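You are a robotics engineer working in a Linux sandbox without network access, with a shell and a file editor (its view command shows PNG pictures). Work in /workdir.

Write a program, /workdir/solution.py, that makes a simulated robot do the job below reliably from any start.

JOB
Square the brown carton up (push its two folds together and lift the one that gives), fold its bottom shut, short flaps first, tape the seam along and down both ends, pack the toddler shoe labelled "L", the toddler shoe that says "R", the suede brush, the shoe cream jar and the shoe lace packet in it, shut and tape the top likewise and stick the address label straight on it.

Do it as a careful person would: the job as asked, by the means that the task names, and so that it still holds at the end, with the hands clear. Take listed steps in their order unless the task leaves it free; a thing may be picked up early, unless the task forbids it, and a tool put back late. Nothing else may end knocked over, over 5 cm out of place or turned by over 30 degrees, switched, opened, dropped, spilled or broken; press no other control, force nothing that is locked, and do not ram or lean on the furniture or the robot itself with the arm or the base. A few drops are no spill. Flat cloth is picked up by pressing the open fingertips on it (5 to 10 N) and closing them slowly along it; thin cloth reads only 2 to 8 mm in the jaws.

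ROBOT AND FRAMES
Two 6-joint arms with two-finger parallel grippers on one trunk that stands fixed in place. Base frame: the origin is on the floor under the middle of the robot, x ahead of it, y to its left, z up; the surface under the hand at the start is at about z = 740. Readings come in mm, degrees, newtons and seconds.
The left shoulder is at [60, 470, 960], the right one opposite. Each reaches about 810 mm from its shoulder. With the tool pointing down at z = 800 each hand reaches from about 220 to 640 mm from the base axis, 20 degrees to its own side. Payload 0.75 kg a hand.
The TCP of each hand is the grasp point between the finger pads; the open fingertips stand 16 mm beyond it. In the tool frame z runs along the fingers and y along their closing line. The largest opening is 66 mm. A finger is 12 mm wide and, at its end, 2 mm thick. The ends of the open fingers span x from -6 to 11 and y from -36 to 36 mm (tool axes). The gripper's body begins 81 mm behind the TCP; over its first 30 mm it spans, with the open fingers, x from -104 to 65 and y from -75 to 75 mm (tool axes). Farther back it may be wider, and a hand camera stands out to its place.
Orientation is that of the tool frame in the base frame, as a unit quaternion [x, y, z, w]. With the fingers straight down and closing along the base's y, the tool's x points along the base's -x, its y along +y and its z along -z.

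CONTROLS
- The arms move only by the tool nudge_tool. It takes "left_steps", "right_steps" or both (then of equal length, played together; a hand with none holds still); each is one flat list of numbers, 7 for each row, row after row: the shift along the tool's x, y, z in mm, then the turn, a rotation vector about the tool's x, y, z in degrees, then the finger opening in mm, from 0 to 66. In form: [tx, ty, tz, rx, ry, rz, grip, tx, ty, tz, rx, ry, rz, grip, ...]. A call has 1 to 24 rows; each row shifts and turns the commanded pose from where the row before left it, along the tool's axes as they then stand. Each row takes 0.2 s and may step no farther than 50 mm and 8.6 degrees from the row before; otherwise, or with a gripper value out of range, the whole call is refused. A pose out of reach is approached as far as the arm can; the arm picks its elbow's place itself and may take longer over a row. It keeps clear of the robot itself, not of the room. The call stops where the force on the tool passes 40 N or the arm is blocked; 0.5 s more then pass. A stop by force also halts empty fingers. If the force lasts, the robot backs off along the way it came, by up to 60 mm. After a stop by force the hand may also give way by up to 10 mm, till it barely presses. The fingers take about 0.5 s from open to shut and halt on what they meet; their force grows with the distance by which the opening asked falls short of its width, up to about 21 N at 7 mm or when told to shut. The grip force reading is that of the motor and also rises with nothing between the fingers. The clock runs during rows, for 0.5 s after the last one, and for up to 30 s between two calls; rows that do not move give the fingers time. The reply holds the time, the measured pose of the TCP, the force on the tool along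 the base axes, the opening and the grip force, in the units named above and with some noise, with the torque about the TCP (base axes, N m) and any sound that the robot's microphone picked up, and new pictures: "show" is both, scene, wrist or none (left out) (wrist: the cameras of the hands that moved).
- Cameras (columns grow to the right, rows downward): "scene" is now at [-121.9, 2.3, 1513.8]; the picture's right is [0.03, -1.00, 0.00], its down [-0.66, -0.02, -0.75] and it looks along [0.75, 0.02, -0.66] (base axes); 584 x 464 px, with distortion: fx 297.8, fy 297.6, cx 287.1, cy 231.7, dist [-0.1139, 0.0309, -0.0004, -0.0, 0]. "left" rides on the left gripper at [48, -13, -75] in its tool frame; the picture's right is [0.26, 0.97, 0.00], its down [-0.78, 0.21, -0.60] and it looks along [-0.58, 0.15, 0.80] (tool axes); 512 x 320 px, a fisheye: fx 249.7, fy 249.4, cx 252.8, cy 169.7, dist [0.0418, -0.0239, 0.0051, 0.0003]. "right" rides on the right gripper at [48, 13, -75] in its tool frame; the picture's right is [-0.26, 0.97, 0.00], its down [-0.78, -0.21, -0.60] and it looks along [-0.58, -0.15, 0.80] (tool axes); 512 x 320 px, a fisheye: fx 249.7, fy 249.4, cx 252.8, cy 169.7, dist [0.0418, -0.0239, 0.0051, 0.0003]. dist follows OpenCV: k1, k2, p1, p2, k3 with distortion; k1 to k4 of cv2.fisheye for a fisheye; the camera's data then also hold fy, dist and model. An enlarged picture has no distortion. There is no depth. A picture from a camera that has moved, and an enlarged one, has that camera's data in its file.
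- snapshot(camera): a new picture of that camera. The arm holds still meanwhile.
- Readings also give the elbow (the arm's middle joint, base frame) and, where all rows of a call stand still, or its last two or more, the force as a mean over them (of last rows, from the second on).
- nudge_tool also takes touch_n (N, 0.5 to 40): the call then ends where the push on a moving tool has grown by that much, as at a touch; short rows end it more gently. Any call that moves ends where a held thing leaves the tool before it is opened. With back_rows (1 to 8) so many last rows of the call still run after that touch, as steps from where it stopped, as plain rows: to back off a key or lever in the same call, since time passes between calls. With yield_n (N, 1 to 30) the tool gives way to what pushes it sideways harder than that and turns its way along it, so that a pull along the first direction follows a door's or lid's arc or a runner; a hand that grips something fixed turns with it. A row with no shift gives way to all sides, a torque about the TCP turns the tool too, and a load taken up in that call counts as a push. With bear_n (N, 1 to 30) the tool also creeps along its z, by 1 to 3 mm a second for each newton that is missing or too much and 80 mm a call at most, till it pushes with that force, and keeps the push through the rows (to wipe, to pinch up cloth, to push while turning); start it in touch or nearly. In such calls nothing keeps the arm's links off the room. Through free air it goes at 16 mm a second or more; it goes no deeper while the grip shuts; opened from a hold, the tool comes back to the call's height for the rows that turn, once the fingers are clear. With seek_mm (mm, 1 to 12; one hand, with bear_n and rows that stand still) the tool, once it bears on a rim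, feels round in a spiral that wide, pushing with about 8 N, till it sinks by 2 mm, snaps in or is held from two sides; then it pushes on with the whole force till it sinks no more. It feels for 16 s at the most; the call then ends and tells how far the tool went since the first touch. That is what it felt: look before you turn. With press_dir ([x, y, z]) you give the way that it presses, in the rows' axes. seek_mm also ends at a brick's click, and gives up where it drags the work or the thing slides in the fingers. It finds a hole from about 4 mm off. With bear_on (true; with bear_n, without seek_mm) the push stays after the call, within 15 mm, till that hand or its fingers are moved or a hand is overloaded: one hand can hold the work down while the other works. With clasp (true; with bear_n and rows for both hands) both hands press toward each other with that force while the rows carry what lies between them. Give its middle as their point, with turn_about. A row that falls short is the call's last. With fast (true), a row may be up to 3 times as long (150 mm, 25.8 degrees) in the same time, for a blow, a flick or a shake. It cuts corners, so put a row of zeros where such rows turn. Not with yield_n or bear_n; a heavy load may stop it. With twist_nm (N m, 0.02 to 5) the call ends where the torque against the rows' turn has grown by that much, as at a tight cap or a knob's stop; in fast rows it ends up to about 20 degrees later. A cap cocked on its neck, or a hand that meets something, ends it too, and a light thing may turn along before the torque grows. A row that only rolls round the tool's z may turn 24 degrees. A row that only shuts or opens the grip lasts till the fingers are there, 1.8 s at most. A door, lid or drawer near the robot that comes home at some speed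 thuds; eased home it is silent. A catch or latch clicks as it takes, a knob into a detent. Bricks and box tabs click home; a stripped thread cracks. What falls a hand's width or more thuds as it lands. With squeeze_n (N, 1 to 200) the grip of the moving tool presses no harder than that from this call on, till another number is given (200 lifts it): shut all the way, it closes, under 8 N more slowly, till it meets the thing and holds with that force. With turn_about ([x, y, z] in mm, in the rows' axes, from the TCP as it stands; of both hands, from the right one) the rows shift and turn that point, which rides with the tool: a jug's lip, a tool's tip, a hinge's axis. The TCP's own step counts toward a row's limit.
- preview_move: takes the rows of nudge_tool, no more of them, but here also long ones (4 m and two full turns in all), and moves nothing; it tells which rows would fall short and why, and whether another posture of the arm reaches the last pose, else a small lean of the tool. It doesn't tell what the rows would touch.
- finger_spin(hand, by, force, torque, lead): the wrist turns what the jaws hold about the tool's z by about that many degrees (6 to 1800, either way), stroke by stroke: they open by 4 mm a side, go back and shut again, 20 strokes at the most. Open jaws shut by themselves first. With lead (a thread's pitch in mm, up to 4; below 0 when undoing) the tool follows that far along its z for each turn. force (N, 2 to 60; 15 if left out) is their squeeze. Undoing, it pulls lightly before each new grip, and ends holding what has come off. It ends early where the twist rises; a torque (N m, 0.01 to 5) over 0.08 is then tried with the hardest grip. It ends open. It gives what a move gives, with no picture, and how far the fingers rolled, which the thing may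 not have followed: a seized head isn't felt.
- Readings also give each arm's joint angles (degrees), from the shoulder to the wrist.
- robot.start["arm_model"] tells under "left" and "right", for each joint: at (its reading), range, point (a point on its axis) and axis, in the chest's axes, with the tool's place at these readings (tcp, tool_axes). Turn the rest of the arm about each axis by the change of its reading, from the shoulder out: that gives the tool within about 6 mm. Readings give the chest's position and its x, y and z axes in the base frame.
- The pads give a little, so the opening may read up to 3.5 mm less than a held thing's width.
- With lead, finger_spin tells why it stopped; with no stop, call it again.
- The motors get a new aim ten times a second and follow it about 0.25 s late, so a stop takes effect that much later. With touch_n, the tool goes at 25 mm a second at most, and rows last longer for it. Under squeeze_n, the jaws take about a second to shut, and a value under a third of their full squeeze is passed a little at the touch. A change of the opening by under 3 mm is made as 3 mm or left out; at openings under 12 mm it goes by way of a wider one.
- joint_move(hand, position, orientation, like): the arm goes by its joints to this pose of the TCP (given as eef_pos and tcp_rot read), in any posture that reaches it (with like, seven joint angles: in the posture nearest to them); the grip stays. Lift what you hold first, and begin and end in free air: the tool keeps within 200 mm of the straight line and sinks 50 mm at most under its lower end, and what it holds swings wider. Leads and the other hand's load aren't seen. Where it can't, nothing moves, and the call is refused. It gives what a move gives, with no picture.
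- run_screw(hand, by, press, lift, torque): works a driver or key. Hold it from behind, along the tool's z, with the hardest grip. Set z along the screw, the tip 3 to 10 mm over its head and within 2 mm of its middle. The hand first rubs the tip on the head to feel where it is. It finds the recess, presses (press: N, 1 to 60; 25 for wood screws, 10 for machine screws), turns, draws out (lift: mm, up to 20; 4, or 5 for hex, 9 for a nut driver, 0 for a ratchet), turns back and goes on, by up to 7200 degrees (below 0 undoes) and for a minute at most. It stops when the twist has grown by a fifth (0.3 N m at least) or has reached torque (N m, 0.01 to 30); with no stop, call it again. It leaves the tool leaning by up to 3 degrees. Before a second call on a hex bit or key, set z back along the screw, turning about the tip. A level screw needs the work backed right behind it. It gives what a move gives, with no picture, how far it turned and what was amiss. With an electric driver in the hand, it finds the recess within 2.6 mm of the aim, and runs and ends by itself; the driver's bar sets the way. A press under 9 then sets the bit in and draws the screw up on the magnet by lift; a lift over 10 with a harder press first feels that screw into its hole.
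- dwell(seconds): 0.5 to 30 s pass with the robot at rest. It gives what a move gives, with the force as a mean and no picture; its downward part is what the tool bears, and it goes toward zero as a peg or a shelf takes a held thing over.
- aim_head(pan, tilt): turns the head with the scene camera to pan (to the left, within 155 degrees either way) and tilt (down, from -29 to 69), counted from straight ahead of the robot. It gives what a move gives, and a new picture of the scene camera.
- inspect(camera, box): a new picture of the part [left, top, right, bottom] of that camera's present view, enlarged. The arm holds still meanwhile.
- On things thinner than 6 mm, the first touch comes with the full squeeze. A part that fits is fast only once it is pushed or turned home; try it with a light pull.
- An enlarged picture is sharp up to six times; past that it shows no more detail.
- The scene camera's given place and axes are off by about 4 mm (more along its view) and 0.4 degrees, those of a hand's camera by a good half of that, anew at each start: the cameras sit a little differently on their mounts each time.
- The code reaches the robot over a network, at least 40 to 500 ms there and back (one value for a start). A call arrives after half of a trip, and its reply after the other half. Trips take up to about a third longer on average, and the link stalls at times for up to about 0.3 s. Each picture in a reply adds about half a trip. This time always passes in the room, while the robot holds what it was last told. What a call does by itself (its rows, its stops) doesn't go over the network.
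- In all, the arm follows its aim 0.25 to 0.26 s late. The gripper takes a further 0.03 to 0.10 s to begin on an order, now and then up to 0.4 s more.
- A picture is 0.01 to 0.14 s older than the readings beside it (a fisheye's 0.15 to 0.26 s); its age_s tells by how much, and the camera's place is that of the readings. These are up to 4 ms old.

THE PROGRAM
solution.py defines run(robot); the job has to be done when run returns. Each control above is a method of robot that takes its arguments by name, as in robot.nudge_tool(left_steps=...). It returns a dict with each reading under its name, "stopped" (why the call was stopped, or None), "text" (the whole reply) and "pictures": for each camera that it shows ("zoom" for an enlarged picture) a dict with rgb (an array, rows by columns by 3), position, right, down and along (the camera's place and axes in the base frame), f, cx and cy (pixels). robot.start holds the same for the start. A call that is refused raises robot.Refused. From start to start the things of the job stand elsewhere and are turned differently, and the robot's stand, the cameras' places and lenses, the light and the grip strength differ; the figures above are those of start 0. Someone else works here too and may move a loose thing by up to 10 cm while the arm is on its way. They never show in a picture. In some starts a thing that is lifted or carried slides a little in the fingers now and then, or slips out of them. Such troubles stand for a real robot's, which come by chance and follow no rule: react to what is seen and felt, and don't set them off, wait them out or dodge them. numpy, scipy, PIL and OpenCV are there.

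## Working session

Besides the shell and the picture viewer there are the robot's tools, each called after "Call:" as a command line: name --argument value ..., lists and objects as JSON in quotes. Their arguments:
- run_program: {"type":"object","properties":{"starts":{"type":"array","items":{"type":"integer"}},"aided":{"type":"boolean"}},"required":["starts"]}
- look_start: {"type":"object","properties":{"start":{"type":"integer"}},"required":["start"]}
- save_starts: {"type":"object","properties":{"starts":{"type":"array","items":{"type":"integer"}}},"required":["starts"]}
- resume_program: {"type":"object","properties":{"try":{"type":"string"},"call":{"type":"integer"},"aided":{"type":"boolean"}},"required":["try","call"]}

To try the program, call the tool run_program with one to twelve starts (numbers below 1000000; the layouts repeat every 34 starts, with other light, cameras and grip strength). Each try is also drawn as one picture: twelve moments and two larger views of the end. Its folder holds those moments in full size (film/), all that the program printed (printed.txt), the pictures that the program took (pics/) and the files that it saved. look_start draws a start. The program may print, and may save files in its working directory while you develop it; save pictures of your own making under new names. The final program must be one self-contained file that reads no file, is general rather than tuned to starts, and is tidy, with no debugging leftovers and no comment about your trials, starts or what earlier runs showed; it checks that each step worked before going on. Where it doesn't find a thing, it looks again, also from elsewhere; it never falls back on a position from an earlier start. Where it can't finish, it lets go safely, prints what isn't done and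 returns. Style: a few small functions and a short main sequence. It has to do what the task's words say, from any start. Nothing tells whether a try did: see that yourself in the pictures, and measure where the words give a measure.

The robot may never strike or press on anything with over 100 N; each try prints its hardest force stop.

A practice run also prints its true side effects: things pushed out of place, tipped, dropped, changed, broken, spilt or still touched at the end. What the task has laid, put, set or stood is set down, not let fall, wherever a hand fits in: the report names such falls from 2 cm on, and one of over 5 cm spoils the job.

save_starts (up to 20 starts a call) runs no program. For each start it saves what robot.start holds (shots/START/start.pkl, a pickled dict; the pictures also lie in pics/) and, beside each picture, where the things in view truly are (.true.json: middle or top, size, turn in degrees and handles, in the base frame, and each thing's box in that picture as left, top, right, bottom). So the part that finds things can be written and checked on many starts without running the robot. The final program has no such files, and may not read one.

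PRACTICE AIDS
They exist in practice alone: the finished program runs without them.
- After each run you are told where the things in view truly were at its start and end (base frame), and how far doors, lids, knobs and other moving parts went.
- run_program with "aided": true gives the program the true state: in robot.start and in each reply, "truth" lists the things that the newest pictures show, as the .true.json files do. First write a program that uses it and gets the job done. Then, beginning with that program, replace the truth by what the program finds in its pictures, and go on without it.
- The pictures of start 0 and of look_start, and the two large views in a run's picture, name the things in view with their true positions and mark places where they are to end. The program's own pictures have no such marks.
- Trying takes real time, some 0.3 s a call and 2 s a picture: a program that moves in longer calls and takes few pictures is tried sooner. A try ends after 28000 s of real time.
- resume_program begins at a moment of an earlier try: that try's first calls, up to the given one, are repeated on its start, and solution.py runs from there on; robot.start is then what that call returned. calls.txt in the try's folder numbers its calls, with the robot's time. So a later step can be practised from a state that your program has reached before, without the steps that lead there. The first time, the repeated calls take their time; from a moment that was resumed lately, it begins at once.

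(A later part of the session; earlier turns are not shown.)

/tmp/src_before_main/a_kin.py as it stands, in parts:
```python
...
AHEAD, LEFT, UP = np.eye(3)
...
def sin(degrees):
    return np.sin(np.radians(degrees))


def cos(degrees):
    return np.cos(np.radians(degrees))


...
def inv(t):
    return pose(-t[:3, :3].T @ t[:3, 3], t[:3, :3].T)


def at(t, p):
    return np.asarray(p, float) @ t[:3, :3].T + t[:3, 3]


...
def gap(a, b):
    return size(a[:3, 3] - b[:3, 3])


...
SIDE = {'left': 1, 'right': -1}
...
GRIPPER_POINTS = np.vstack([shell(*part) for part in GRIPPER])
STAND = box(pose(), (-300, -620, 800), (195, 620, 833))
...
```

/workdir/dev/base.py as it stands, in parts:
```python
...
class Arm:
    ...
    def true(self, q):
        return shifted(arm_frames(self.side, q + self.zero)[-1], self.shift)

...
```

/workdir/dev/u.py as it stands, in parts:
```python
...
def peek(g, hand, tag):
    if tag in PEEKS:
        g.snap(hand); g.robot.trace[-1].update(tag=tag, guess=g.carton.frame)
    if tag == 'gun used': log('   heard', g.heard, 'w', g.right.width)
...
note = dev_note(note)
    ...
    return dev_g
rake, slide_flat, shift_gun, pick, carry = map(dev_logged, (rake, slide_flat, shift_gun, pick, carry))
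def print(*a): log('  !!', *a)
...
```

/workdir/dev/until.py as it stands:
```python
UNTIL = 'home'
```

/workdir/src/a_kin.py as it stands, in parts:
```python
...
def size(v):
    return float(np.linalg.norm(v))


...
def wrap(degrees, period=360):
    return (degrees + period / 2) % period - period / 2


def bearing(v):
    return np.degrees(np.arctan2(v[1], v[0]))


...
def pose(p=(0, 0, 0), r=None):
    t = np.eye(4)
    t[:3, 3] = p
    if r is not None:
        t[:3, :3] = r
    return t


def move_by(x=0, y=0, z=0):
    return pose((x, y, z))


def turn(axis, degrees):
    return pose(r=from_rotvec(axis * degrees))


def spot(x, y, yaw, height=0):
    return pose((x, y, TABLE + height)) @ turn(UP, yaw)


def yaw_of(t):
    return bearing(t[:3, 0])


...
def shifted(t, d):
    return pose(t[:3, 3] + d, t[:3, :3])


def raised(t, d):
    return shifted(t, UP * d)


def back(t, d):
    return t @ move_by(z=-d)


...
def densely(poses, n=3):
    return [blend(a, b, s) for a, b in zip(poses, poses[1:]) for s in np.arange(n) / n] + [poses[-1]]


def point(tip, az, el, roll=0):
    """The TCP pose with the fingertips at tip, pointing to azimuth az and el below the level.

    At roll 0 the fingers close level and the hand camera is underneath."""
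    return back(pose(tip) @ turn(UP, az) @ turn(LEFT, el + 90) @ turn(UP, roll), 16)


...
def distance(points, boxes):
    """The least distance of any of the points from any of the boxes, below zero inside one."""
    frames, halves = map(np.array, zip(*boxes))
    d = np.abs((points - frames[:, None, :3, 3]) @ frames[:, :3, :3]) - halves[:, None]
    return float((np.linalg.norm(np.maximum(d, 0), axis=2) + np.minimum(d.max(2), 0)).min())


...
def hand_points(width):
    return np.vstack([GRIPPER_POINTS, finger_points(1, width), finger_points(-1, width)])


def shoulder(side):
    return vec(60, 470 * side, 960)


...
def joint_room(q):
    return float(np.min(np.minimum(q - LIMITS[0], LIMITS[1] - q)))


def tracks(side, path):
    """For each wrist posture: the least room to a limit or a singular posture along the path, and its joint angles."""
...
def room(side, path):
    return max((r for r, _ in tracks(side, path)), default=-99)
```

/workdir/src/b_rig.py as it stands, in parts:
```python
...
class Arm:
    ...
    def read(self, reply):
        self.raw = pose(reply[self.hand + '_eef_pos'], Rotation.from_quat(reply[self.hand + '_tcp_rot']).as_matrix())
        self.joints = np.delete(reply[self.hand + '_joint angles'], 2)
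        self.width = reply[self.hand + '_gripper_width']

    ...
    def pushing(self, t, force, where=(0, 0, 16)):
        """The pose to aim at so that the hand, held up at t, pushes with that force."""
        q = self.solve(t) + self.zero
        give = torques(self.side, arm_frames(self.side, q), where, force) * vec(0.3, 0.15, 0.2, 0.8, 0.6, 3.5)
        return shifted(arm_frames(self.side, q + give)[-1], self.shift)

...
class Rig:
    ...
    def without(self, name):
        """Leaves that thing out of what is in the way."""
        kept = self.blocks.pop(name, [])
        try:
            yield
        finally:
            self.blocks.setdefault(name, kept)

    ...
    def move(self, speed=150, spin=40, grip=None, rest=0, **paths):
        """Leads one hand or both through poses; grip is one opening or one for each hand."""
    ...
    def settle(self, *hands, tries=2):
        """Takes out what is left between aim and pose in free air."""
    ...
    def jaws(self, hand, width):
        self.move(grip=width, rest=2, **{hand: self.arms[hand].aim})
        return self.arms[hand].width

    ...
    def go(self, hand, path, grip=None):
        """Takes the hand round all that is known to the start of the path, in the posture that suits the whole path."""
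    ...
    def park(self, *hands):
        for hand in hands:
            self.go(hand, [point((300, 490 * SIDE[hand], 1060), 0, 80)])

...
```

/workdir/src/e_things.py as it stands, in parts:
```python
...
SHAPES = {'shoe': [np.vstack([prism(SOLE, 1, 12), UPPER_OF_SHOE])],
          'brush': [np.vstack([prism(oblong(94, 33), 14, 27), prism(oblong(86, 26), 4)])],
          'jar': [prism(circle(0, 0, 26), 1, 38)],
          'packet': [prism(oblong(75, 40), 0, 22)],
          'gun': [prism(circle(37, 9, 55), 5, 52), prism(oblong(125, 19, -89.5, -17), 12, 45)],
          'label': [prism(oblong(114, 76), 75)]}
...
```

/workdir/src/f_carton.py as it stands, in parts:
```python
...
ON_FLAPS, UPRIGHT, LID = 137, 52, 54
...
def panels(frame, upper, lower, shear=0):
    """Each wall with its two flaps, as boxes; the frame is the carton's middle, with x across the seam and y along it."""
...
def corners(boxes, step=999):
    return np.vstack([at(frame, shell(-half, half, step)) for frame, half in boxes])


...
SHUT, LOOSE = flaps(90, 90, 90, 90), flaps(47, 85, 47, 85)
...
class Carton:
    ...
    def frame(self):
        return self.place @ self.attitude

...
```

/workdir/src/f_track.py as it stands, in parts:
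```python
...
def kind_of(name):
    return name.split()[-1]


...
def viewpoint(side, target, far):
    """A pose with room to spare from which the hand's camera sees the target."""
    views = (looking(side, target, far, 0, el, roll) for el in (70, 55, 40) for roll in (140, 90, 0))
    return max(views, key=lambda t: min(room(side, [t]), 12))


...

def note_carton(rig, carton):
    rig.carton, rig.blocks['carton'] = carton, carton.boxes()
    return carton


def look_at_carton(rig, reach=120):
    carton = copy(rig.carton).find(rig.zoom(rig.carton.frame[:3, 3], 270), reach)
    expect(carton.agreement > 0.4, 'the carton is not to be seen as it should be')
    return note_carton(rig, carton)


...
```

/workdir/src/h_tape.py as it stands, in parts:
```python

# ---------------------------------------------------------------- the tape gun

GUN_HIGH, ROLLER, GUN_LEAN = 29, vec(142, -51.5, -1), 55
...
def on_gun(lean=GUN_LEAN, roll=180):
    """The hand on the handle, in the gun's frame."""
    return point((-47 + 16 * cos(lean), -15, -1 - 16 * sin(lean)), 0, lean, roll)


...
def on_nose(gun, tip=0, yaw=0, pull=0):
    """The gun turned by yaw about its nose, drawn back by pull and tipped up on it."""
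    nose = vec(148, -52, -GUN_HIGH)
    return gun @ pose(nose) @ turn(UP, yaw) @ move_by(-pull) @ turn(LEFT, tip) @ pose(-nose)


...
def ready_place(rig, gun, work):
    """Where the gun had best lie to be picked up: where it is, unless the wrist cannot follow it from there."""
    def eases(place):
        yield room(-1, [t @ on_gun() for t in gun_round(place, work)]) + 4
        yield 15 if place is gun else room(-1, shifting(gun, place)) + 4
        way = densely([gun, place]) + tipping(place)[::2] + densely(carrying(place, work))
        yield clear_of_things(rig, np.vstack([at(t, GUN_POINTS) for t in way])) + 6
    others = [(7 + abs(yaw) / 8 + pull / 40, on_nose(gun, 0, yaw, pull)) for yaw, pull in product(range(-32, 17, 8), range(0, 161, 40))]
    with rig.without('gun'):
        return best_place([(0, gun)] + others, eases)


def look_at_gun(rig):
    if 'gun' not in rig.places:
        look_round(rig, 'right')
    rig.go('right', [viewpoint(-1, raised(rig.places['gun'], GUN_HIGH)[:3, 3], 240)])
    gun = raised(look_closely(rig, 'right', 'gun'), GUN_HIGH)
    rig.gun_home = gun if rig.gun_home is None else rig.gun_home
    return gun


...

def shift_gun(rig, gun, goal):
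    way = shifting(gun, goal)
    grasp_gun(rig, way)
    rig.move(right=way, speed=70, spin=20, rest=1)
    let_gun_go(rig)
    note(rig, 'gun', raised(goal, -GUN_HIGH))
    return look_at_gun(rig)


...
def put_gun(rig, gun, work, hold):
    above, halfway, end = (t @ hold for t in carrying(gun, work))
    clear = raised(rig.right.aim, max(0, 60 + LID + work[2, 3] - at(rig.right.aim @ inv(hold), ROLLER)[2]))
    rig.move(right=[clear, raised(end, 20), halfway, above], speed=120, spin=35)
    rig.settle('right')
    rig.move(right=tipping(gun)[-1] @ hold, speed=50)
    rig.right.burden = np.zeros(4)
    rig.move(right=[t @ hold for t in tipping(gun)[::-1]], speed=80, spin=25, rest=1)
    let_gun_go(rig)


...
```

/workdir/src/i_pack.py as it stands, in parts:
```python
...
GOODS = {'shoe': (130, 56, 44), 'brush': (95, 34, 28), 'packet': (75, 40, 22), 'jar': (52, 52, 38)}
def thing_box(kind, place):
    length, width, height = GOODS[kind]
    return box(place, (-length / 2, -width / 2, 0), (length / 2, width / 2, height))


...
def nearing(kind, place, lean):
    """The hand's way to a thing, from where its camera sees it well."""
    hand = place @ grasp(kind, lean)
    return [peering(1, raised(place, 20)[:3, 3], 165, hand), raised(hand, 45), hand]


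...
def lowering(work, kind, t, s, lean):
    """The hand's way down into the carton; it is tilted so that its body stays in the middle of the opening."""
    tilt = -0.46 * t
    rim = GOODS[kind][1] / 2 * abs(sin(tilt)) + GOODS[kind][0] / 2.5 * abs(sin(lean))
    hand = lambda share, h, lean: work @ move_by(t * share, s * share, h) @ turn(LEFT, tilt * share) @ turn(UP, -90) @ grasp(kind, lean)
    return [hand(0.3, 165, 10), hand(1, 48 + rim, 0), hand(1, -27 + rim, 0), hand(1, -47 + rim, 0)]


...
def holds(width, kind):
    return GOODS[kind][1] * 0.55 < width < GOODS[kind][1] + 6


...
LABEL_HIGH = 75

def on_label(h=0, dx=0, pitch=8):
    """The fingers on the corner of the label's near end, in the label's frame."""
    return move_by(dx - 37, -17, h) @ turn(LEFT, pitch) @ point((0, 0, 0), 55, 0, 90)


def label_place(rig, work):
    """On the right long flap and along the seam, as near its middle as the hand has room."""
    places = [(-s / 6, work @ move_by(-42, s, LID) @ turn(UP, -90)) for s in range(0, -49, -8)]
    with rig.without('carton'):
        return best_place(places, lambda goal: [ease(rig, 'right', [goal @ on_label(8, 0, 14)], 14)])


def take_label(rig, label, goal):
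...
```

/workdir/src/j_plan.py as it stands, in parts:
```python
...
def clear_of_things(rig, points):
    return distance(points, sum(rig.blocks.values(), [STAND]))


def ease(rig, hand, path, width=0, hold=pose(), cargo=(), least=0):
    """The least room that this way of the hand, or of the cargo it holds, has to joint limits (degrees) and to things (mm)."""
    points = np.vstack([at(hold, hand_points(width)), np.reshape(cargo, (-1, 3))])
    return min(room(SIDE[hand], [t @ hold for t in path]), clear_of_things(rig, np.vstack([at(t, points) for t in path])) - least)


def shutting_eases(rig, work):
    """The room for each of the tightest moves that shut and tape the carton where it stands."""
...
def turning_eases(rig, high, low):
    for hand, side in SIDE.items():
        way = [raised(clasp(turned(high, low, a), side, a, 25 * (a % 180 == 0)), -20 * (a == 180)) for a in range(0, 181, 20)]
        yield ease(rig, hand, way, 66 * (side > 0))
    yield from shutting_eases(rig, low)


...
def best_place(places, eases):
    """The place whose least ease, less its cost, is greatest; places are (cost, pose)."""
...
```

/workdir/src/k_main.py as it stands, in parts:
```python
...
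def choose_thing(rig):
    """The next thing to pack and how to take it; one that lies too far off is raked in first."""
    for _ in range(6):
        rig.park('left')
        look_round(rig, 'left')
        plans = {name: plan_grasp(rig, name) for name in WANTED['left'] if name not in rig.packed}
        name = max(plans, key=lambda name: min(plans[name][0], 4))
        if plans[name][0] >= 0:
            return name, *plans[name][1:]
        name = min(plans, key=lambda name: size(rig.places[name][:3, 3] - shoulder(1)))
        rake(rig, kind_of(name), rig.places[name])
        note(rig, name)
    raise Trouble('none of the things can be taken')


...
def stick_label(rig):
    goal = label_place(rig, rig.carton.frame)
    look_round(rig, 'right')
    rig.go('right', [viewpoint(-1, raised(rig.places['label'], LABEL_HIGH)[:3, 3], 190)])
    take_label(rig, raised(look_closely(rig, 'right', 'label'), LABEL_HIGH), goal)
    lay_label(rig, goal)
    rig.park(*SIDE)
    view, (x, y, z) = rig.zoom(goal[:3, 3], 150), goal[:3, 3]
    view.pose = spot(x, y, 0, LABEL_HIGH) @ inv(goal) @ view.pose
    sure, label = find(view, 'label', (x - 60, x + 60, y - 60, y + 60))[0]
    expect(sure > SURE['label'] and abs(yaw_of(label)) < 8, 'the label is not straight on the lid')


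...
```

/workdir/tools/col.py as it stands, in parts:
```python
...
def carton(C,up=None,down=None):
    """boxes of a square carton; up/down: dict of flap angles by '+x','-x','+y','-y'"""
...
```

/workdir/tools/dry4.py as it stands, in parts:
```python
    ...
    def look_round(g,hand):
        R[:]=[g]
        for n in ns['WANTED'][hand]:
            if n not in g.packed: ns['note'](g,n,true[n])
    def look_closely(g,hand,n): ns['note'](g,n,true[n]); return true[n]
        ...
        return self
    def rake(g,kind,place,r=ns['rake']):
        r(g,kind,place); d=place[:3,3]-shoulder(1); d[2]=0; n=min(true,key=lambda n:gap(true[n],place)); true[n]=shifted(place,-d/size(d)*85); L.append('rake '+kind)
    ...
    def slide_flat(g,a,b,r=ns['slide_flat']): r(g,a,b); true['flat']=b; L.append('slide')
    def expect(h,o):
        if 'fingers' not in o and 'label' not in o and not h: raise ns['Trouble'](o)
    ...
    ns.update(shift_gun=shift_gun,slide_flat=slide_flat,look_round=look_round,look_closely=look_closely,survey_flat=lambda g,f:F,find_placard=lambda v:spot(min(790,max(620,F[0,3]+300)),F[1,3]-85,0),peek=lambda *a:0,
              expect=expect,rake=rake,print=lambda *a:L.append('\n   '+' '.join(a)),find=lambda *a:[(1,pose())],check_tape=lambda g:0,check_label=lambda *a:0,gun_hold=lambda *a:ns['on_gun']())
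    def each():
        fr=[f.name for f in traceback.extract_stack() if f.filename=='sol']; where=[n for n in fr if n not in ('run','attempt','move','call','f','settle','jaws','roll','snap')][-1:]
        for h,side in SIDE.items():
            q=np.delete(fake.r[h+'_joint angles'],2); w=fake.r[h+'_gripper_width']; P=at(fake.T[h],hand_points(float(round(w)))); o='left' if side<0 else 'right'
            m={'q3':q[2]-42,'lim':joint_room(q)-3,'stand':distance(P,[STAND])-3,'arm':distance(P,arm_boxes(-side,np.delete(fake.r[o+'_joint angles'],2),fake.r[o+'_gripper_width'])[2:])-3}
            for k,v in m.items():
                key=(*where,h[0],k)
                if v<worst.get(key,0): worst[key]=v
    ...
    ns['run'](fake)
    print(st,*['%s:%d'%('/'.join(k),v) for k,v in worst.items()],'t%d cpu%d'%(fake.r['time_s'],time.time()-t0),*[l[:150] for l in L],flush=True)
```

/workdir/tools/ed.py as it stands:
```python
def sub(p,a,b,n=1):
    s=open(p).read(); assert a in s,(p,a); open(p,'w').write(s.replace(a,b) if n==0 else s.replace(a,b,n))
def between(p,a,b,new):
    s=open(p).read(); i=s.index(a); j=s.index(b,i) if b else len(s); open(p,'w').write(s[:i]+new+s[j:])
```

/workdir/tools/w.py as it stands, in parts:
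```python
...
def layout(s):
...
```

```bash
cd /workdir && cat > /tmp/a.py <<'E'
exec(open('/workdir/tools/w.py').read().split("def fake_rig")[0])
for st in (0,6):
    F,G,A,I=layout(st); print(st,F[:2,3],{k:(p[:2,3].round(),round(yaw_of(p))) for k,p in I.items()})
    for k,p in I.items():
        kind=k.strip('2'); out=[]
        for n in (0,1):
            out.append(max(room(1,nearing(kind,p@turn(UP,a),lean)[n:]) for a in (range(0,360,20) if kind=='jar' else (0,180)) for lean in range(-15,16,5)))
        az = bearing(p[:3, 3] - shoulder(1)); o = turn(UP, az)[:3, 0]; tip=p[:3,3]+o*50+UP*8
        print('  ',k,np.array(out),[int(room(1,[point(tip,az,el),raised(point(tip,az,el),80)])) for el in range(80,20,-6)])
E
python3 /tmp/a.py
```

```text
0 [464.  94.] {'shoe': (array([495., 393.]), 10), 'shoe2': (array([397., 305.]), -2), 'brush': (array([623., 498.]), 156), 'jar': (array([760., 372.]), 80), 'packet': (array([566., 298.]), -78)}
   shoe [37.8 37.8] [32, 23, 13, 3, -89, -89, 4, 15, 26, 27]
   shoe2 [33.4 33.4] [24, 14, 4, -89, -90, 0, 11, 23, 32, 27]
   brush [24.4 24.4] [8, 14, 18, 20, 11, 0, -89, 0, 10, 19]
   jar [-99 -99] [-99, -99, -99, -99, -99, -99, -16, -4, -2, -89]
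   packet [24.4 24.4] [16, 20, 23, 16, 6, -3, -89, 4, 14, 21]
6 [395.  34.] {'shoe': (array([336., 232.]), -6), 'shoe2': (array([511., 263.]), 8), 'brush': (array([564.,  72.]), 70), 'jar': (array([409., 382.]), -106), 'packet': (array([690., 264.]), 150)}
   shoe [32.2 32.2] [22, 13, 3, -89, -89, 1, 12, 24, 31, 27]
   shoe2 [34. 34.] [23, 26, 21, 11, 0, -89, -1, 9, 19, 24]
   brush [-99 -99] [-99, -99, -99, 0, 6, 9, 5, -89, -1, 8]
   jar [41. 41.] [22, 12, 3, -89, -90, 2, 13, 24, 30, 27]
   packet [-99.   -2.9] [-99, -99, -99, -99, 0, 4, 6, 0, -89, 4]
```

```bash
cd /workdir && cat > /tmp/a.py <<'E'
exec(open('/workdir/tools/w.py').read().split("def fake_rig")[0])
def q3(path):
    return max((min(t[:,2].min(),35+joint_room(t)) for r,t in tracks(1,path)),default=0)
for st in range(34):
    F,G,A,I=layout(st)
    for k,p in I.items():
        kind=k.strip('2'); turns=(range(0,360,10) if kind=='jar' else (0,180))
        m=max(room(1,nearing(kind,p@turn(UP,a),lean)) for a in turns for lean in range(-15,16,5))
        if m>=6: continue
        az = bearing(p[:3, 3] - shoulder(1)); o = turn(UP, az)[:3, 0]; length,width,height=GOODS[kind]
        ext=26 if kind=='jar' else length / 2 * abs(o @ p[:3, 0]) + width / 2 * abs(o @ p[:3, 1])
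        behind=lambda el: point(p[:3,3]+o*(ext+12+0.6*height*cos(el)/sin(el))+UP*8,az,el)
        rk=max((int(q3([behind(el),raised(behind(el),50)])),el) for el in range(70,34,-5))
        gr=max((int(q3([p@turn(UP,a)@point((0,0,9),0,el)])),el) for a in turns for el in (45,))
        print(st,k,p[:2,3].round(),'d',int(size((p[:3,3]-shoulder(1))[:2])),'rel',int(wrap(yaw_of(p)-az,180)),'top',int(m),'rake q3,el',rk,'low grasp q3',gr[0])
E
python3 /tmp/a.py
```

```text
0 jar [760. 372.] d 706 rel 87 top -99 rake q3,el (0, 70) low grasp q3 43
1 jar [688. 317.] d 646 rel 28 top 1 rake q3,el (43, 45) low grasp q3 54
3 jar [646. 190.] d 649 rel 70 top -1 rake q3,el (42, 45) low grasp q3 53
3 packet [730. 298.] d 691 rel -39 top -99 rake q3,el (29, 35) low grasp q3 35
4 packet [672. 327.] d 628 rel 9 top 5 rake q3,el (45, 45) low grasp q3 56
6 brush [564.  72.] d 642 rel -71 top -99 rake q3,el (44, 45) low grasp q3 0
6 packet [690. 264.] d 662 rel -11 top -99 rake q3,el (38, 40) low grasp q3 50
8 jar [709. 463.] d 649 rel 49 top -1 rake q3,el (42, 45) low grasp q3 53
10 brush [623. 100.] d 673 rel -83 top -99 rake q3,el (39, 40) low grasp q3 0
10 jar [675. 202.] d 670 rel -15 top -99 rake q3,el (37, 40) low grasp q3 50
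11 brush [641. 346.] d 594 rel -82 top 1 rake q3,el (54, 50) low grasp q3 29
11 jar [717. 429.] d 658 rel 74 top -14 rake q3,el (40, 45) low grasp q3 52
15 packet [612. 243.] d 596 rel 83 top -1 rake q3,el (53, 55) low grasp q3 25
17 shoe2 [789. 499.] d 729 rel 12 top -99 rake q3,el (0, 70) low grasp q3 35
17 brush [712. 225.] d 696 rel 86 top -99 rake q3,el (33, 40) low grasp q3 0
18 brush [655. 150.] d 675 rel -2 top -99 rake q3,el (30, 40) low grasp q3 49
19 brush [627. 211.] d 623 rel -48 top -4 rake q3,el (45, 45) low grasp q3 47
20 packet [706. 307.] d 666 rel -23 top -99 rake q3,el (37, 40) low grasp q3 48
23 brush [659. 282.] d 627 rel 71 top -99 rake q3,el (47, 45) low grasp q3 27
24 brush [624. 122.] d 662 rel -63 top -99 rake q3,el (38, 40) low grasp q3 0
25 jar [713. 240.] d 692 rel -26 top -99 rake q3,el (29, 40) low grasp q3 46
30 packet [679. 367.] d 627 rel -31 top 0 rake q3,el (45, 45) low grasp q3 52
31 brush [695. 306.] d 655 rel 46 top -99 rake q3,el (37, 45) low grasp q3 41
33 jar [624. 152.] d 647 rel 22 top 0 rake q3,el (42, 45) low grasp q3 53
```

```bash
cd /workdir && python3 - <<'E'
exec(open('tools/ed.py').read())
p='src/i_pack.py'
between(p,"def rake(","# ------------------------------------------",'''def drawings(kind, place):
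    """Ways to draw a thing toward the left shoulder, pinched at its near end or raked from behind: (cost, (pinch, hand, end))."""
    length, width, height = GOODS[kind]
    home = bearing(place[:3, 3] - shoulder(1))
    along = home + wrap(yaw_of(place) - home, 180) * (kind != 'jar')
    for el, skew, pull in product(range(36, 66, 4), (-14, 0, 14), (60, 100)):
        cost, way = (100 - pull) / 14 + abs(skew) / 14, turn(UP, home + skew)[:3, 0] * -pull
        hand = spot(*place[:2, 3], along) @ point((37 - length / 2, 0, 8), skew, el)
        yield cost, (True, hand, shifted(hand, way))
        c, s = abs(cos(along - home - skew)), abs(sin(along - home - skew)) + 1e-9
        behind = min(length / 2 * c + width / 2 * s, (width / 2 + 28 * c) / s) + 9 + 13 * cos(el) / sin(el)
        tip = at(spot(*place[:2, 3], home + skew), (behind, 0, height - 13))
        yield cost + 1, (False, point(tip, home + skew, el), point(tip + way, home + skew, el + pull / 5))


def draw_in(rig, name):
    """Draws a thing that lies too far off to where the hand can take it from above."""
    kind, place = kind_of(name), look_at(rig, 'left', name)
    opening = lambda pinch: 66 if pinch else 44
    path = lambda hand, end: densely([raised(hand, 60), hand, end, raised(end, 60)], 2)

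    def eases(way):
        pinch, hand, end = way
        yield ease(rig, 'left', path(hand, end), opening(pinch), least=-6)
        yield clear_of_things(rig, corners([thing_box(kind, shifted(place, (end - hand)[:3, 3] * (1, 1, 0)))], 20)) + 5

    with rig.without(name):
        pinch, hand, end = way = best_place(list(drawings(kind, place)), eases)
        expect(min(eases(way)) > -3, f'the {kind} is out of reach')
    rig.go('left', path(hand, end), grip=opening(pinch))
    rig.move(left=raised(hand, 50), speed=60)
    rig.settle('left')
    rig.move(left=hand, speed=50)
    rig.settle('left')
    note(rig, name)
    expect(not pinch or holds(rig.jaws('left', 0), kind), f'the {kind} is not in the fingers')
    rig.move(left=end, speed=50, rest=1)
    rig.jaws('left', opening(pinch))
    rig.move(left=[shifted(end, (hand - end)[:3, 3] * 0.06 + 12 * UP), raised(end, 90)], speed=90)


''')
p='src/k_main.py'
sub(p,"""        name = min(plans, key=lambda name: size(rig.places[name][:3, 3] - shoulder(1)))
        rake(rig, kind_of(name), rig.places[name])
        note(rig, name)
""","""        draw_in(rig, min(plans, key=lambda name: size(rig.places[name][:3, 3] - shoulder(1))))
""")
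sub(p,"is raked in first","is drawn in first")
sub(p,"""    look_round(rig, 'right')
    rig.go('right', [viewpoint(-1, raised(rig.places['label'], LABEL_HIGH)[:3, 3], 190)])
    take_label(rig, raised(look_closely(rig, 'right', 'label'), LABEL_HIGH), goal)
""","""    take_label(rig, raised(look_at(rig, 'right', 'label'), LABEL_HIGH), goal)
""")
sub('src/h_tape.py',"""    if 'gun' not in rig.places:
        look_round(rig, 'right')
    rig.go('right', [viewpoint(-1, raised(rig.places['gun'], GUN_HIGH)[:3, 3], 240)])
    gun = raised(look_closely(rig, 'right', 'gun'), GUN_HIGH)
""","""    gun = raised(look_at(rig, 'right', 'gun'), GUN_HIGH)
""")
sub('src/f_track.py',"def note_carton(",'''def look_at(rig, hand, name):
    """Takes the hand's camera to a thing, after looking round for it if need be, and gives its pose."""
    if name not in rig.places:
        look_round(rig, hand)
    middle = at(rig.places[name], np.vstack(SHAPES[kind_of(name)]).mean(0))
    rig.go(hand, [viewpoint(SIDE[hand], middle, 250 if name == 'gun' else 200)], grip=66)
    return look_closely(rig, hand, name)


def note_carton(''')
sub('dev/u.py',"rake, slide_flat, shift_gun, pick, carry = map(dev_logged, (rake,","draw_in, slide_flat, shift_gun, pick, carry = map(dev_logged, (draw_in,")
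p='tools/dry4.py'
between(p,"    def rake(","    def shift_gun",'''    def rake(g,n,r=ns['draw_in'],bp=ns['best_place']):
        def spy(ps,es): W[:]=[bp(ps,es)]; W.append(min(es(W[0]))); return W[0]
        W=[]; ns['best_place']=spy
        try: r(g,n)
        finally: ns['best_place']=bp; L.append('%s %s:%d'%(n,'pinch' if W[0][0] else 'rake',W[1]))
        true[n]=shifted(true[n],(W[0][2]-W[0][1])[:3,3]*(1,1,0)*(1 if W[0][0] else .8))
''')
sub(p,"rake=rake","draw_in=rake")
sub(p,"m={'q3':q[2]-42,","m={'q3':q[2]-37,")
sub(p,"[2:])-3}","[2:])+(10 if 'fold_right_long' in where else -3)}")
sub(p,"*[l[:150] for l in L]","*[l[:110] for l in dict.fromkeys(L)]")
E
(timeout 570 python3 tools/dry4.py $(seq 0 16) > /tmp/d1.txt 2>&1 &) ; timeout 570 python3 tools/dry4.py $(seq 17 33) > /tmp/d2.txt 2>&1; sleep 15; cat /tmp/d1.txt /tmp/d2.txt
```

```text
0 put_gun/r/q3:0 lay_label/r/stand:-2 t747 cpu11 jar pinch:5
1 put_gun/r/q3:0 lay_label/r/stand:-2 t791 cpu16 slide shift jar pinch:12
2 fold_lying/l/stand:-8 grasp_gun/r/stand:-18 lift_gun/r/stand:-17 put_gun/r/q3:0 put_gun/r/stand:-17 let_gun_go/r/stand:-17 lay_label/r/stand:-2 t745 cpu12 slide
3 put_gun/r/q3:0 lay_label/r/stand:-2 t773 cpu12 jar pinch:11 packet pinch:7
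4 fold_lying/l/stand:-1 fold_lying/r/stand:-2 grasp_gun/r/stand:-13 lift_gun/r/stand:-8 put_gun/r/q3:0 put_gun/r/stand:-9 let_gun_go/r/stand:-9 lay_label/r/stand:-2 t764 cpu13 slide packet pinch:18
5 put_gun/r/q3:-4 lay_label/r/stand:-2 t702 cpu17
6 fold_lying/l/stand:-2 fold_lying/r/stand:-2 lay_label/r/stand:-2 t808 cpu19 slide shift brush rake:9 packet pinch:13
7 put_gun/r/q3:-4 lay_label/r/stand:-2 t700 cpu17
8 put_gun/r/q3:0 lay_label/r/stand:-2 t760 cpu16 slide jar pinch:11
9 put_gun/r/q3:0 lay_label/r/stand:-2 t740 cpu14 slide
10 put_gun/r/q3:0 lay_label/r/stand:-2 t815 cpu15 shift jar pinch:10 brush rake:7 brush rake:16
11 put_gun/r/q3:0 lay_label/r/stand:-2 t763 cpu12 brush rake:15 jar pinch:11
12 put_gun/r/q3:0 lay_label/r/stand:-2 t742 cpu13 slide
13 put_gun/r/q3:0 lay_label/r/stand:-2 t715 cpu13
14 put_gun/r/q3:0 lay_label/r/stand:-2 t743 cpu14 slide
15 fold_lying/l/stand:-4 put_gun/r/q3:0 lay_label/r/stand:-2 t741 cpu12 packet rake:15
16 fold_lying/r/stand:-3 grasp_gun/r/stand:0 lift_gun/r/stand:0 put_gun/r/q3:0 put_gun/r/stand:-2 let_gun_go/r/stand:-2 set_down/l/q3:-5 lay_label/r/stand:-2 t761 cpu13 shift
17 put_gun/r/q3:0 draw_in/l/lim:0 lay_label/r/stand:-2 t818 cpu12 shift brush rake:2 brush rake:16 other shoe pinch:8
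18 put_gun/r/q3:0 set_down/l/q3:-13 lay_label/r/stand:-2 lay_label/l/q3:-6 t771 cpu15 shift brush pinch:13
19 put_gun/r/q3:0 lay_label/r/stand:-2 t768 cpu12 shift brush pinch:16
20 put_gun/r/q3:0 lay_label/r/stand:-2 t755 cpu14 slide packet pinch:13
21 put_gun/r/q3:0 set_down/l/q3:-5 take_label/r/stand:-6 lay_label/r/stand:-2 t777 cpu17 slide shift
22 put_gun/r/q3:0 t707 cpu14 
   Trouble while trying to stick the label on: a place is out of reach of the right arm 
   Not done: stick the label on; put the tape gun back
23 put_gun/r/q3:0 lay_label/r/stand:-2 t749 cpu15 slide brush rake:13
24 put_gun/r/q3:0 t766 cpu15 slide brush rake:8 
   Trouble while trying to stick the label on: a place is out of reach of the right arm 
   Not done: stick the label on; put the tape gun back
25 put_gun/r/q3:0 lay_label/r/stand:-2 t770 cpu13 shift jar pinch:8
26 grasp_gun/r/stand:-17 lift_gun/r/stand:-12 put_gun/r/q3:-4 put_gun/r/stand:-15 let_gun_go/r/stand:-14 lay_label/r/stand:-2 t727 cpu18 slide
27 slide_flat/l/stand:0 fold_lying/l/stand:-2 fold_lying/r/stand:-1 put_gun/r/q3:-5 lay_label/r/stand:-2 t724 cpu16 slide
28 put_gun/r/q3:-4 lay_label/r/stand:-2 t724 cpu18 slide
29 roll_tape/r/q3:-1 put_gun/r/q3:-11 withdraw/l/lim:0 t713 cpu20 slide 
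   Trouble while trying to stick the label on: a place is out of reach of the right arm 
   Not done: stick the label on; put the tape gun back
30 put_gun/r/q3:0 lay_label/r/stand:-2 t755 cpu12 packet pinch:16
31 put_gun/r/q3:0 t523 cpu15 slide brush pinch:-29 
   Trouble while trying to pack the fifth thing: the brush is out of reach 
   Not done: pack the fifth thing; fold the short flaps of the top; fold a long flap of the top; shut and tap
32 put_gun/r/q3:0 lay_label/r/stand:-2 t754 cpu13 slide
33 put_gun/r/q3:0 lay_label/r/stand:-2 t754 cpu14 jar pinch:12
```

```bash
cd /workdir && cat > /tmp/a.py <<'E'
exec(open('/workdir/tools/w.py').read().split("def fake_rig")[0])
for st in range(34):
    F,G,A,I=layout(st); fb=abs(G[0,3]-F[0,3]-14)<.01
    f=lambda t:'(%d %d %d)'%(t[0,3],t[1,3],round(yaw_of(t)))
    print(st,'F',f(F),'gun','?' if fb else f(G),'label',f(A),'?' if gap(A,F@move_by(70,-550))<.1 else '',len(I),end=' | ' if st%2==0 else '\n')
E
python3 /tmp/a.py; sed -i "s/print=lambda \*a:L.append('\\\\n   '+' '.join(a))/print=lambda *a:L.append('\\\\n   '+' '.join(a)[-50:]+str([(f.name,f.lineno) for f in traceback.extract_tb(sys.exc_info()[2])][1:4]))/; s/l\[:110\]/l[:190]/" tools/dry4.py; python3 tools/dry4.py 22 29 | grep -v "^   t"; cat src/*.py | grep -n "def take_label" 
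```

```text
0 F (464 94 0) gun ? label (534 -456 0) ? 5 | 1 F (491 50 0) gun ? label (561 -500 0) ? 5
2 F (345 90 14) gun ? label (431 -477 13)  5 | 3 F (425 62 5) gun ? label (584 -511 -36)  5
4 F (379 73 6) gun ? label (438 -505 16)  5 | 5 F (441 200 0) gun ? label (511 -350 0) ? 5
6 F (395 34 -15) gun (443 -360 16) label (557 -560 -14)  5 | 7 F (441 200 0) gun ? label (511 -350 0) ? 5
8 F (491 150 0) gun ? label (561 -400 0) ? 5 | 9 F (491 150 0) gun ? label (561 -400 0) ? 5
10 F (441 0 0) gun ? label (511 -550 0) ? 5 | 11 F (491 150 0) gun ? label (561 -400 0) ? 5
12 F (441 100 0) gun ? label (511 -450 0) ? 5 | 13 F (441 150 0) gun ? label (511 -400 0) ? 5
14 F (441 100 0) gun ? label (511 -450 0) ? 5 | 15 F (421 76 15) gun ? label (551 -480 2)  5
16 F (389 16 -2) gun ? label (558 -518 -30)  5 | 17 F (487 167 7) gun (587 -212 -2) label (565 -377 8)  5
18 F (450 6 0) gun ? label (444 -560 -8)  5 | 19 F (430 -10 -10) gun (431 -382 12) label (414 -578 -9)  5
20 F (476 123 4) gun ? label (386 -451 8)  5 | 21 F (334 26 -3) gun (458 -358 11) label (435 -533 -21)  5
22 F (406 71 1) gun ? label (602 -538 30)  5 | 23 F (441 100 0) gun ? label (511 -450 0) ? 5
24 F (414 71 0) gun ? label (567 -492 24)  5 | 25 F (422 32 11) gun ? label (427 -526 -6)  5
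26 F (372 187 16) gun ? label (547 -385 13)  5 | 27 F (290 147 11) gun (418 -230 12) label (556 -433 9)  5
28 F (471 221 -8) gun (474 -173 -8) label (524 -363 -32)  5 | 29 F (425 200 5) gun (456 -154 -1) label (394 -378 -26)  5
30 F (441 100 0) gun ? label (511 -450 0) ? 5 | 31 F (349 162 15) gun (427 -278 6) label (613 -485 33)  5
32 F (412 116 24) gun (468 -286 13) label (496 -479 4)  5 | 33 F (441 100 0) gun ? label (511 -450 0) ? 5
22 put_gun/r/q3:0 t707 cpu14 
   label on: a place is out of reach of the right arm[('stick_label', 1809), ('take_label', 1566), ('go', 436)] 
   ot done: stick the label on; put the tape gun back[]
29 roll_tape/r/q3:-1 put_gun/r/q3:-11 withdraw/l/lim:0 t713 cpu22 slide 
   label on: a place is out of reach of the right arm[('stick_label', 1809), ('take_label', 1566), ('go', 436)] 
   ot done: stick the label on; put the tape gun back[]
1563:def take_label(rig, label, goal):
```

```bash
cd /workdir && python3 - <<'E'
exec(open('tools/ed.py').read())
p='src/i_pack.py'
between(p,"def on_label(",None,'''def on_label(az, h=0, dx=0, pitch=8):
    """The fingers on the corner of the label's near end, in the label's frame."""
    return move_by(dx - 37, -17, h) @ turn(LEFT, pitch) @ point((0, 0, 0), az, 0, 90)


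def peeling(label, az):
    hand = label @ point((-37, -17, 0), az, 8, 90)
    pulled = lambda out, h: shifted(hand, h * UP - out * label[:3, 0])
    return [raised(back(hand, 60), 90), back(hand, 50), hand, pulled(25, 6), pulled(50, 60), pulled(0, 120)]


def laying(goal, az):
    """The hand's way down to the lid, and out from under the label."""
    out = lambda far, h: goal @ turn(UP, az) @ move_by(-far, 0, h) @ turn(UP, -az) @ on_label(az, 12, 0, 14)
    return [goal @ on_label(az, *key) for key in ((62, 8, 10), (44, 8, 10), (25, 3, 12), (8, 0, 14))] + [out(42, 0), out(60, 90)]


def dab(goal, x, y=0, h=0):
    return goal @ point((x, y, h), -60, 52)


def plan_label(rig, label, work):
    """Where the label goes, along the seam on the right long flap, and from which side it is pinched: (goal, azimuth)."""
    def eases(plan):
        goal, az = plan
        yield ease(rig, 'left', [dab(goal, 25, 0, 90), dab(goal, 48, -22, 20)])
        yield ease(rig, 'right', laying(goal, az), 10, least=-10)
        with rig.without('label'):
            yield ease(rig, 'right', densely(peeling(label, az) + laying(goal, az)[:1], 2), 26)
    return best_place([(abs(s) / 12 + abs(az - 55) / 10, (work @ move_by(-42, s, LID) @ turn(UP, -90), az))
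                       for s, az in product(range(-48, 49, 8), range(10, 81, 10))], eases)


def take_label(rig, label, goal, az):
    way = peeling(label, az) + laying(goal, az)[:1]
    rig.go('right', densely(way), grip=26)
    rig.move(right=way[1])
    rig.settle('right')
    rig.move(right=way[2], speed=50)
    rig.settle('right')
    rig.jaws('right', 0)
    rig.move(right=way[3], speed=25)
    rig.move(right=way[4:], speed=90)
    peek(rig, 'right', 'label held')


def lay_label(rig, goal, az):
    """Lowers the label's drooping end on the lid, pins it, draws the fingers out from under the other end and smooths it down."""
    press = lambda *spots: [rig.left.pushing(dab(goal, *xy), -8 * UP) for xy in spots]
    way = laying(goal, az)
    rig.settle('right')
    rig.move(right=way[1:4], speed=30)
    rig.go('left', [dab(goal, 25, 0, 90), dab(goal, 25), dab(goal, 50, -20), dab(goal, -50)], grip=0)
    rig.move(left=dab(goal, 25, 0, 15))
    rig.settle('left')
    rig.move(left=press((25, 0)), speed=30, rest=1)
    rig.jaws('right', 14)
    rig.move(right=way[4], speed=30)
    rig.move(right=way[5])
    rig.park('right')
    rig.move(left=press((48, 0), (0, 0), (-48, 0), (-48, 22), (48, 22), (48, -22), (-48, -22)), speed=60)
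    rig.move(left=dab(goal, -48, 0, 120))
''')
p='src/k_main.py'
sub(p,"""    goal = label_place(rig, rig.carton.frame)
    take_label(rig, raised(look_at(rig, 'right', 'label'), LABEL_HIGH), goal)
    lay_label(rig, goal)
""","""    rig.park('left')
    label = raised(look_at(rig, 'right', 'label'), LABEL_HIGH)
    goal, az = plan_label(rig, label, look_at_carton(rig).frame)
    take_label(rig, label, goal, az)
    lay_label(rig, goal, az)
""")
p='src/h_tape.py'
sub(p,"max(0, 60 + LID","max(0, 45 + LID")
sub(p,"[clear, raised(end, 20), halfway, above]","[clear, end, halfway, above]")
sub(p,"        yield 15 if place is gun","        yield distance(at(place @ on_gun(), hand_points(50)), [STAND]) + 8\n        yield 15 if place is gun")
sub(p,"7 + abs(yaw) / 8 + pull / 40, on_nose(gun, 0, yaw, pull)) for yaw, pull in product(range(-32, 17, 8), range(0, 161, 40))]","7 + abs(yaw) / 8 + abs(pull) / 40, on_nose(gun, 0, yaw, pull)) for yaw, pull in product(range(-32, 17, 8), range(-40, 161, 40))]")
p='src/j_plan.py'
sub(p,"    yield from shutting_eases(rig, low)\n","    yield room(1, lowering(low, 'shoe', -36, -46, 0)) + 4\n    yield from shutting_eases(rig, low)\n")
p='tools/dry4.py'
sub(p,"    def expect(h,o):","""    def plan_label(g,l,w,r=ns['plan_label'],bp=ns['best_place']):
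        def spy(ps,es): b=bp(ps,es); L.append('label s%d az%d %s'%(at(inv(w),b[0][:3,3])[1],b[1],[int(e) for e in es(b)])); return b
        ns['best_place']=spy
        try: return r(g,l,w)
        finally: ns['best_place']=bp
    ns['plan_label']=plan_label
    def expect(h,o):""")
E
(timeout 570 python3 tools/dry4.py 6 17 18 19 21 22 > /tmp/d1.txt 2>&1 &) ; timeout 570 python3 tools/dry4.py 24 27 28 29 32 3 > /tmp/d2.txt 2>&1; sleep 8; cat /tmp/d1.txt /tmp/d2.txt
```

```text
6 fold_lying/l/stand:-2 fold_lying/r/stand:-2 lay_label/r/stand:-6 t813 cpu19 slide shift brush rake:9 packet pinch:13 label s-31 az70 [16, 9, 11]
17 draw_in/l/lim:0 lay_label/r/stand:-6 t824 cpu14 shift brush rake:2 brush rake:16 other shoe pinch:8 label s-31 az70 [16, 9, 10]
18 set_down/l/q3:-13 lay_label/r/stand:-19 t782 cpu18 shift brush pinch:13 label s-7 az50 [15, 1, 10]
19 lay_label/r/stand:-17 t782 cpu14 shift brush pinch:16 label s-31 az60 [9, 5, 5]
21 set_down/l/q3:-5 lay_label/r/stand:-6 t783 cpu18 slide shift label s-31 az70 [9, 9, 13]
22 lay_label/r/stand:-19 t739 cpu15 label s0 az20 [16, -5, -5]
24 lay_label/r/stand:-19 t793 cpu15 slide brush rake:8 label s0 az30 [16, -3, -2]
27 slide_flat/l/stand:0 fold_lying/l/stand:-2 fold_lying/r/stand:-1 lay_label/r/stand:-16 t739 cpu17 slide label s-32 az60 [16, 5, 5]
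28 lay_label/r/stand:-6 t723 cpu19 slide label s-31 az70 [16, 9, 20]
29 roll_tape/r/q3:-1 put_gun/r/q3:0 take_label/r/stand:-17 lay_label/r/stand:-14 t733 cpu22 slide label s0 az80 [16, -3, -13]
32 lay_label/r/stand:-16 t769 cpu15 slide label s-31 az60 [16, 5, 7]
3 lay_label/r/stand:-6 t778 cpu14 jar pinch:11 packet pinch:7 label s-31 az70 [16, 9, 25]
```

```bash
cd /workdir && python3 - <<'E'
exec(open('tools/ed.py').read())
p='src/i_pack.py'
sub(p,"""    out = lambda far, h: goal @ turn(UP, az) @ move_by(-far, 0, h) @ turn(UP, -az) @ on_label(az, 12, 0, 14)
    return [goal @ on_label(az, *key) for key in ((62, 8, 10), (44, 8, 10), (25, 3, 12), (8, 0, 14))] + [out(42, 0), out(60, 90)]
""","""    down = [goal @ on_label(az, *key) for key in ((62, 8, 10), (44, 8, 10), (25, 3, 12), (8, 0, 14))]
    return down + [goal @ move_by(4, -34) @ on_label(az, 13, 0, 14), goal @ move_by(4, -50) @ on_label(az, 100, 0, 14)]
""")
sub(p,"""        yield ease(rig, 'right', laying(goal, az), 10, least=-10)
""","""        yield clear_of_things(rig, np.vstack([at(t, GRIPPER_POINTS) for t in laying(goal, az)]))
""")
sub(p,"densely(peeling(label, az) + laying(goal, az)[:1], 2), 26)","densely(peeling(label, az) + laying(goal, az)[:1], 2), 26) + 5")
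E
cat > /tmp/a.py <<'E'
exec(open('/workdir/tools/w.py').read().split("def fake_rig")[0])
W=spot(375,-10,62,52); C=panels(W,SHUT,SHUT)
for o,t in ((-90,-42),(0,-22)):
  for az in range(-10,91,20):
    print('lay',o,az,[(int(distance(P,[STAND])),int(distance(P,C))) for s in range(-48,49,24) for P in [np.vstack([at(x,GRIPPER_POINTS) for x in laying(W@move_by(t,s,LID)@turn(UP,o),az)])]],int(room(-1,laying(W@move_by(t,0,LID)@turn(UP,o),az))))
for A in (spot(602,-538,30,75),spot(613,-485,33,75),spot(567,-492,24,75),spot(394,-378,-26,75),spot(414,-578,-9,75),spot(386,-451,8,75),spot(584,-511,-36,75)):
    print(A[:2,3],[(az,int(room(-1,densely(peeling(A,az)))),int(room(-1,densely(peeling(A,az)+laying(W@move_by(-42,-30,LID)@turn(UP,-90),az)))),int(distance(np.vstack([at(x,GRIPPER_POINTS) for x in peeling(A,az)]),[STAND]))) for az in range(10,91,20)])
E
python3 /tmp/a.py
```

```text
lay -90 -10 [(25, -1), (4, -1), (-16, 0), (-16, 14), (-16, 36)] 6
lay -90 10 [(11, -1), (-9, -1), (-16, 9), (-16, 28), (-16, 50)] 19
lay -90 30 [(11, 0), (-9, 0), (-14, 6), (-15, 26), (-15, 50)] 28
lay -90 50 [(12, 8), (-8, 9), (-12, 13), (-15, 27), (-15, 44)] 32
lay -90 70 [(3, 30), (1, 30), (-7, 31), (-12, 38), (-15, 47)] 26
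lay -90 90 [(4, 56), (-2, 56), (-7, 56), (-12, 56), (-15, 56)] 17
lay 0 -10 [(59, 44), (48, 44), (41, 44), (30, 44), (19, 44)] 34
lay 0 10 [(113, 59), (93, 59), (73, 59), (54, 59), (36, 59)] 38
lay 0 30 [(147, 45), (126, 44), (106, 39), (85, 28), (65, 20)] 32
lay 0 50 [(181, 35), (160, 18), (139, 17), (118, 0), (97, 0)] 22
lay 0 70 [(217, 29), (196, 10), (175, 0), (154, -1), (133, -1)] 9
lay 0 90 [(253, 27), (232, 3), (210, -1), (189, -1), (168, -1)] -99
[ 602. -538.] [(10, 18, 3, 179), (30, 9, 4, 231), (50, -15, -15, 267), (70, -99, -99, 302), (90, -99, -99, 340)]
[ 613. -485.] [(10, 19, 7, 176), (30, 10, 7, 244), (50, -9, -9, 279), (70, -99, -99, 313), (90, -99, -99, 351)]
[ 567. -492.] [(10, 25, 14, 95), (30, 19, 9, 172), (50, 9, 1, 207), (70, -10, -18, 242), (90, -99, -99, 279)]
[ 394. -378.] [(10, 19, 19, -16), (30, -99, -99, -16), (50, -99, -99, -16), (70, 8, 8, -16), (90, 21, 18, 2)]
[ 414. -578.] [(10, 11, -9, -16), (30, 26, -99, -1), (50, 27, 5, 23), (70, 22, 1, 42), (90, 9, 6, 70)]
[ 386. -451.] [(10, -99, -99, -16), (30, 19, 6, -16), (50, 28, 12, 7), (70, 24, 3, 37), (90, 13, 6, 61)]
[ 584. -511.] [(10, 27, 21, 72), (30, 19, 19, 54), (50, 24, 24, 57), (70, 25, 25, 92), (90, 20, 18, 151)]
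```

```bash
cd /workdir && python3 - <<'E'
exec(open('tools/ed.py').read())
p='src/i_pack.py'
sub(p,"    return goal @ point((x, y, h), -60, 52)","    return point(at(goal, (x, y, h)), -88, 52)")
between(p,"def plan_label","def take_label",'''def plan_label(rig, label, work):
    """Where the label goes, along the seam or else across it, and from which side it is pinched: (goal, azimuth)."""
    def eases(plan):
        goal, az = plan
        yield clear_of_things(rig, np.vstack([at(t, GRIPPER_POINTS) for t in laying(goal, az)])) + 3
        yield room(1, [dab(goal, 25, 0, 90), dab(goal, 48, -22), dab(goal, -48, -22)]) + 3
        yield room(-1, densely(peeling(label, az) + laying(goal, az), 2)) + 3
        with rig.without('label'):
            yield ease(rig, 'right', peeling(label, az), 26)
    goals = [(cost + abs(s) / 16, work @ move_by(t, s, LID) @ turn(UP, yaw))
             for cost, t, yaw in ((0, -42, -90), (7, -22, 0)) for s in range(-50, 26, 15)]
    return best_place([(cost + abs(az - 50) / 15, (goal, az)) for cost, goal in goals for az in range(10, 91, 10)], eases)


''')
sub(p,"    rig.go('right', densely(way), grip=26)\n","    rig.go('right', densely(way + laying(goal, az)[1:]), grip=26)\n")
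sub('tools/dry4.py',"L.append('label s%d az%d %s'%(at(inv(w),b[0][:3,3])[1],","L.append('label %s az%d %s'%(at(inv(w),b[0][:3,3])[:2],")
E
(timeout 570 python3 tools/dry4.py 6 18 19 22 20 > /tmp/d1.txt 2>&1 &) ; timeout 570 python3 tools/dry4.py 24 27 29 32 3 > /tmp/d2.txt 2>&1; sleep 8; cat /tmp/d1.txt /tmp/d2.txt; python3 tools/mk.py u.py,until.py
```

```text
6 fold_lying/l/stand:-2 fold_lying/r/stand:-2 t818 cpu17 slide shift brush rake:9 packet pinch:13 label [-42. -50.] az50 [11, 10, 21, 24]
18 set_down/l/q3:-13 t775 cpu15 shift brush pinch:13 label [-22.  -5.] az50 [20, 25, 26, 27]
19 t772 cpu14 shift brush pinch:16 label [-22.  -5.] az50 [20, 28, 25, 23]
22 t726 cpu13 label [-22.  -5.] az20 [58, 30, 17, 14]
20 t769 cpu14 slide packet pinch:13 label [-42. -35.] az60 [10, 19, 11, 27]
24 t780 cpu14 slide brush rake:8 label [-22.  -5.] az40 [33, 30, 18, 15]
27 slide_flat/l/stand:0 fold_lying/l/stand:-2 fold_lying/r/stand:-1 t739 cpu15 slide label [-42. -50.] az50 [11, 18, 12, 22]
29 roll_tape/r/q3:-1 put_gun/r/q3:0 t732 cpu20 slide label [-42. -50.] az90 [5, 26, 21, 2]
32 t767 cpu14 slide label [-42. -50.] az50 [11, 10, 14, 25]
3 t787 cpu13 jar pinch:11 packet pinch:7 label [-42. -50.] az50 [11, 10, 27, 24]
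```

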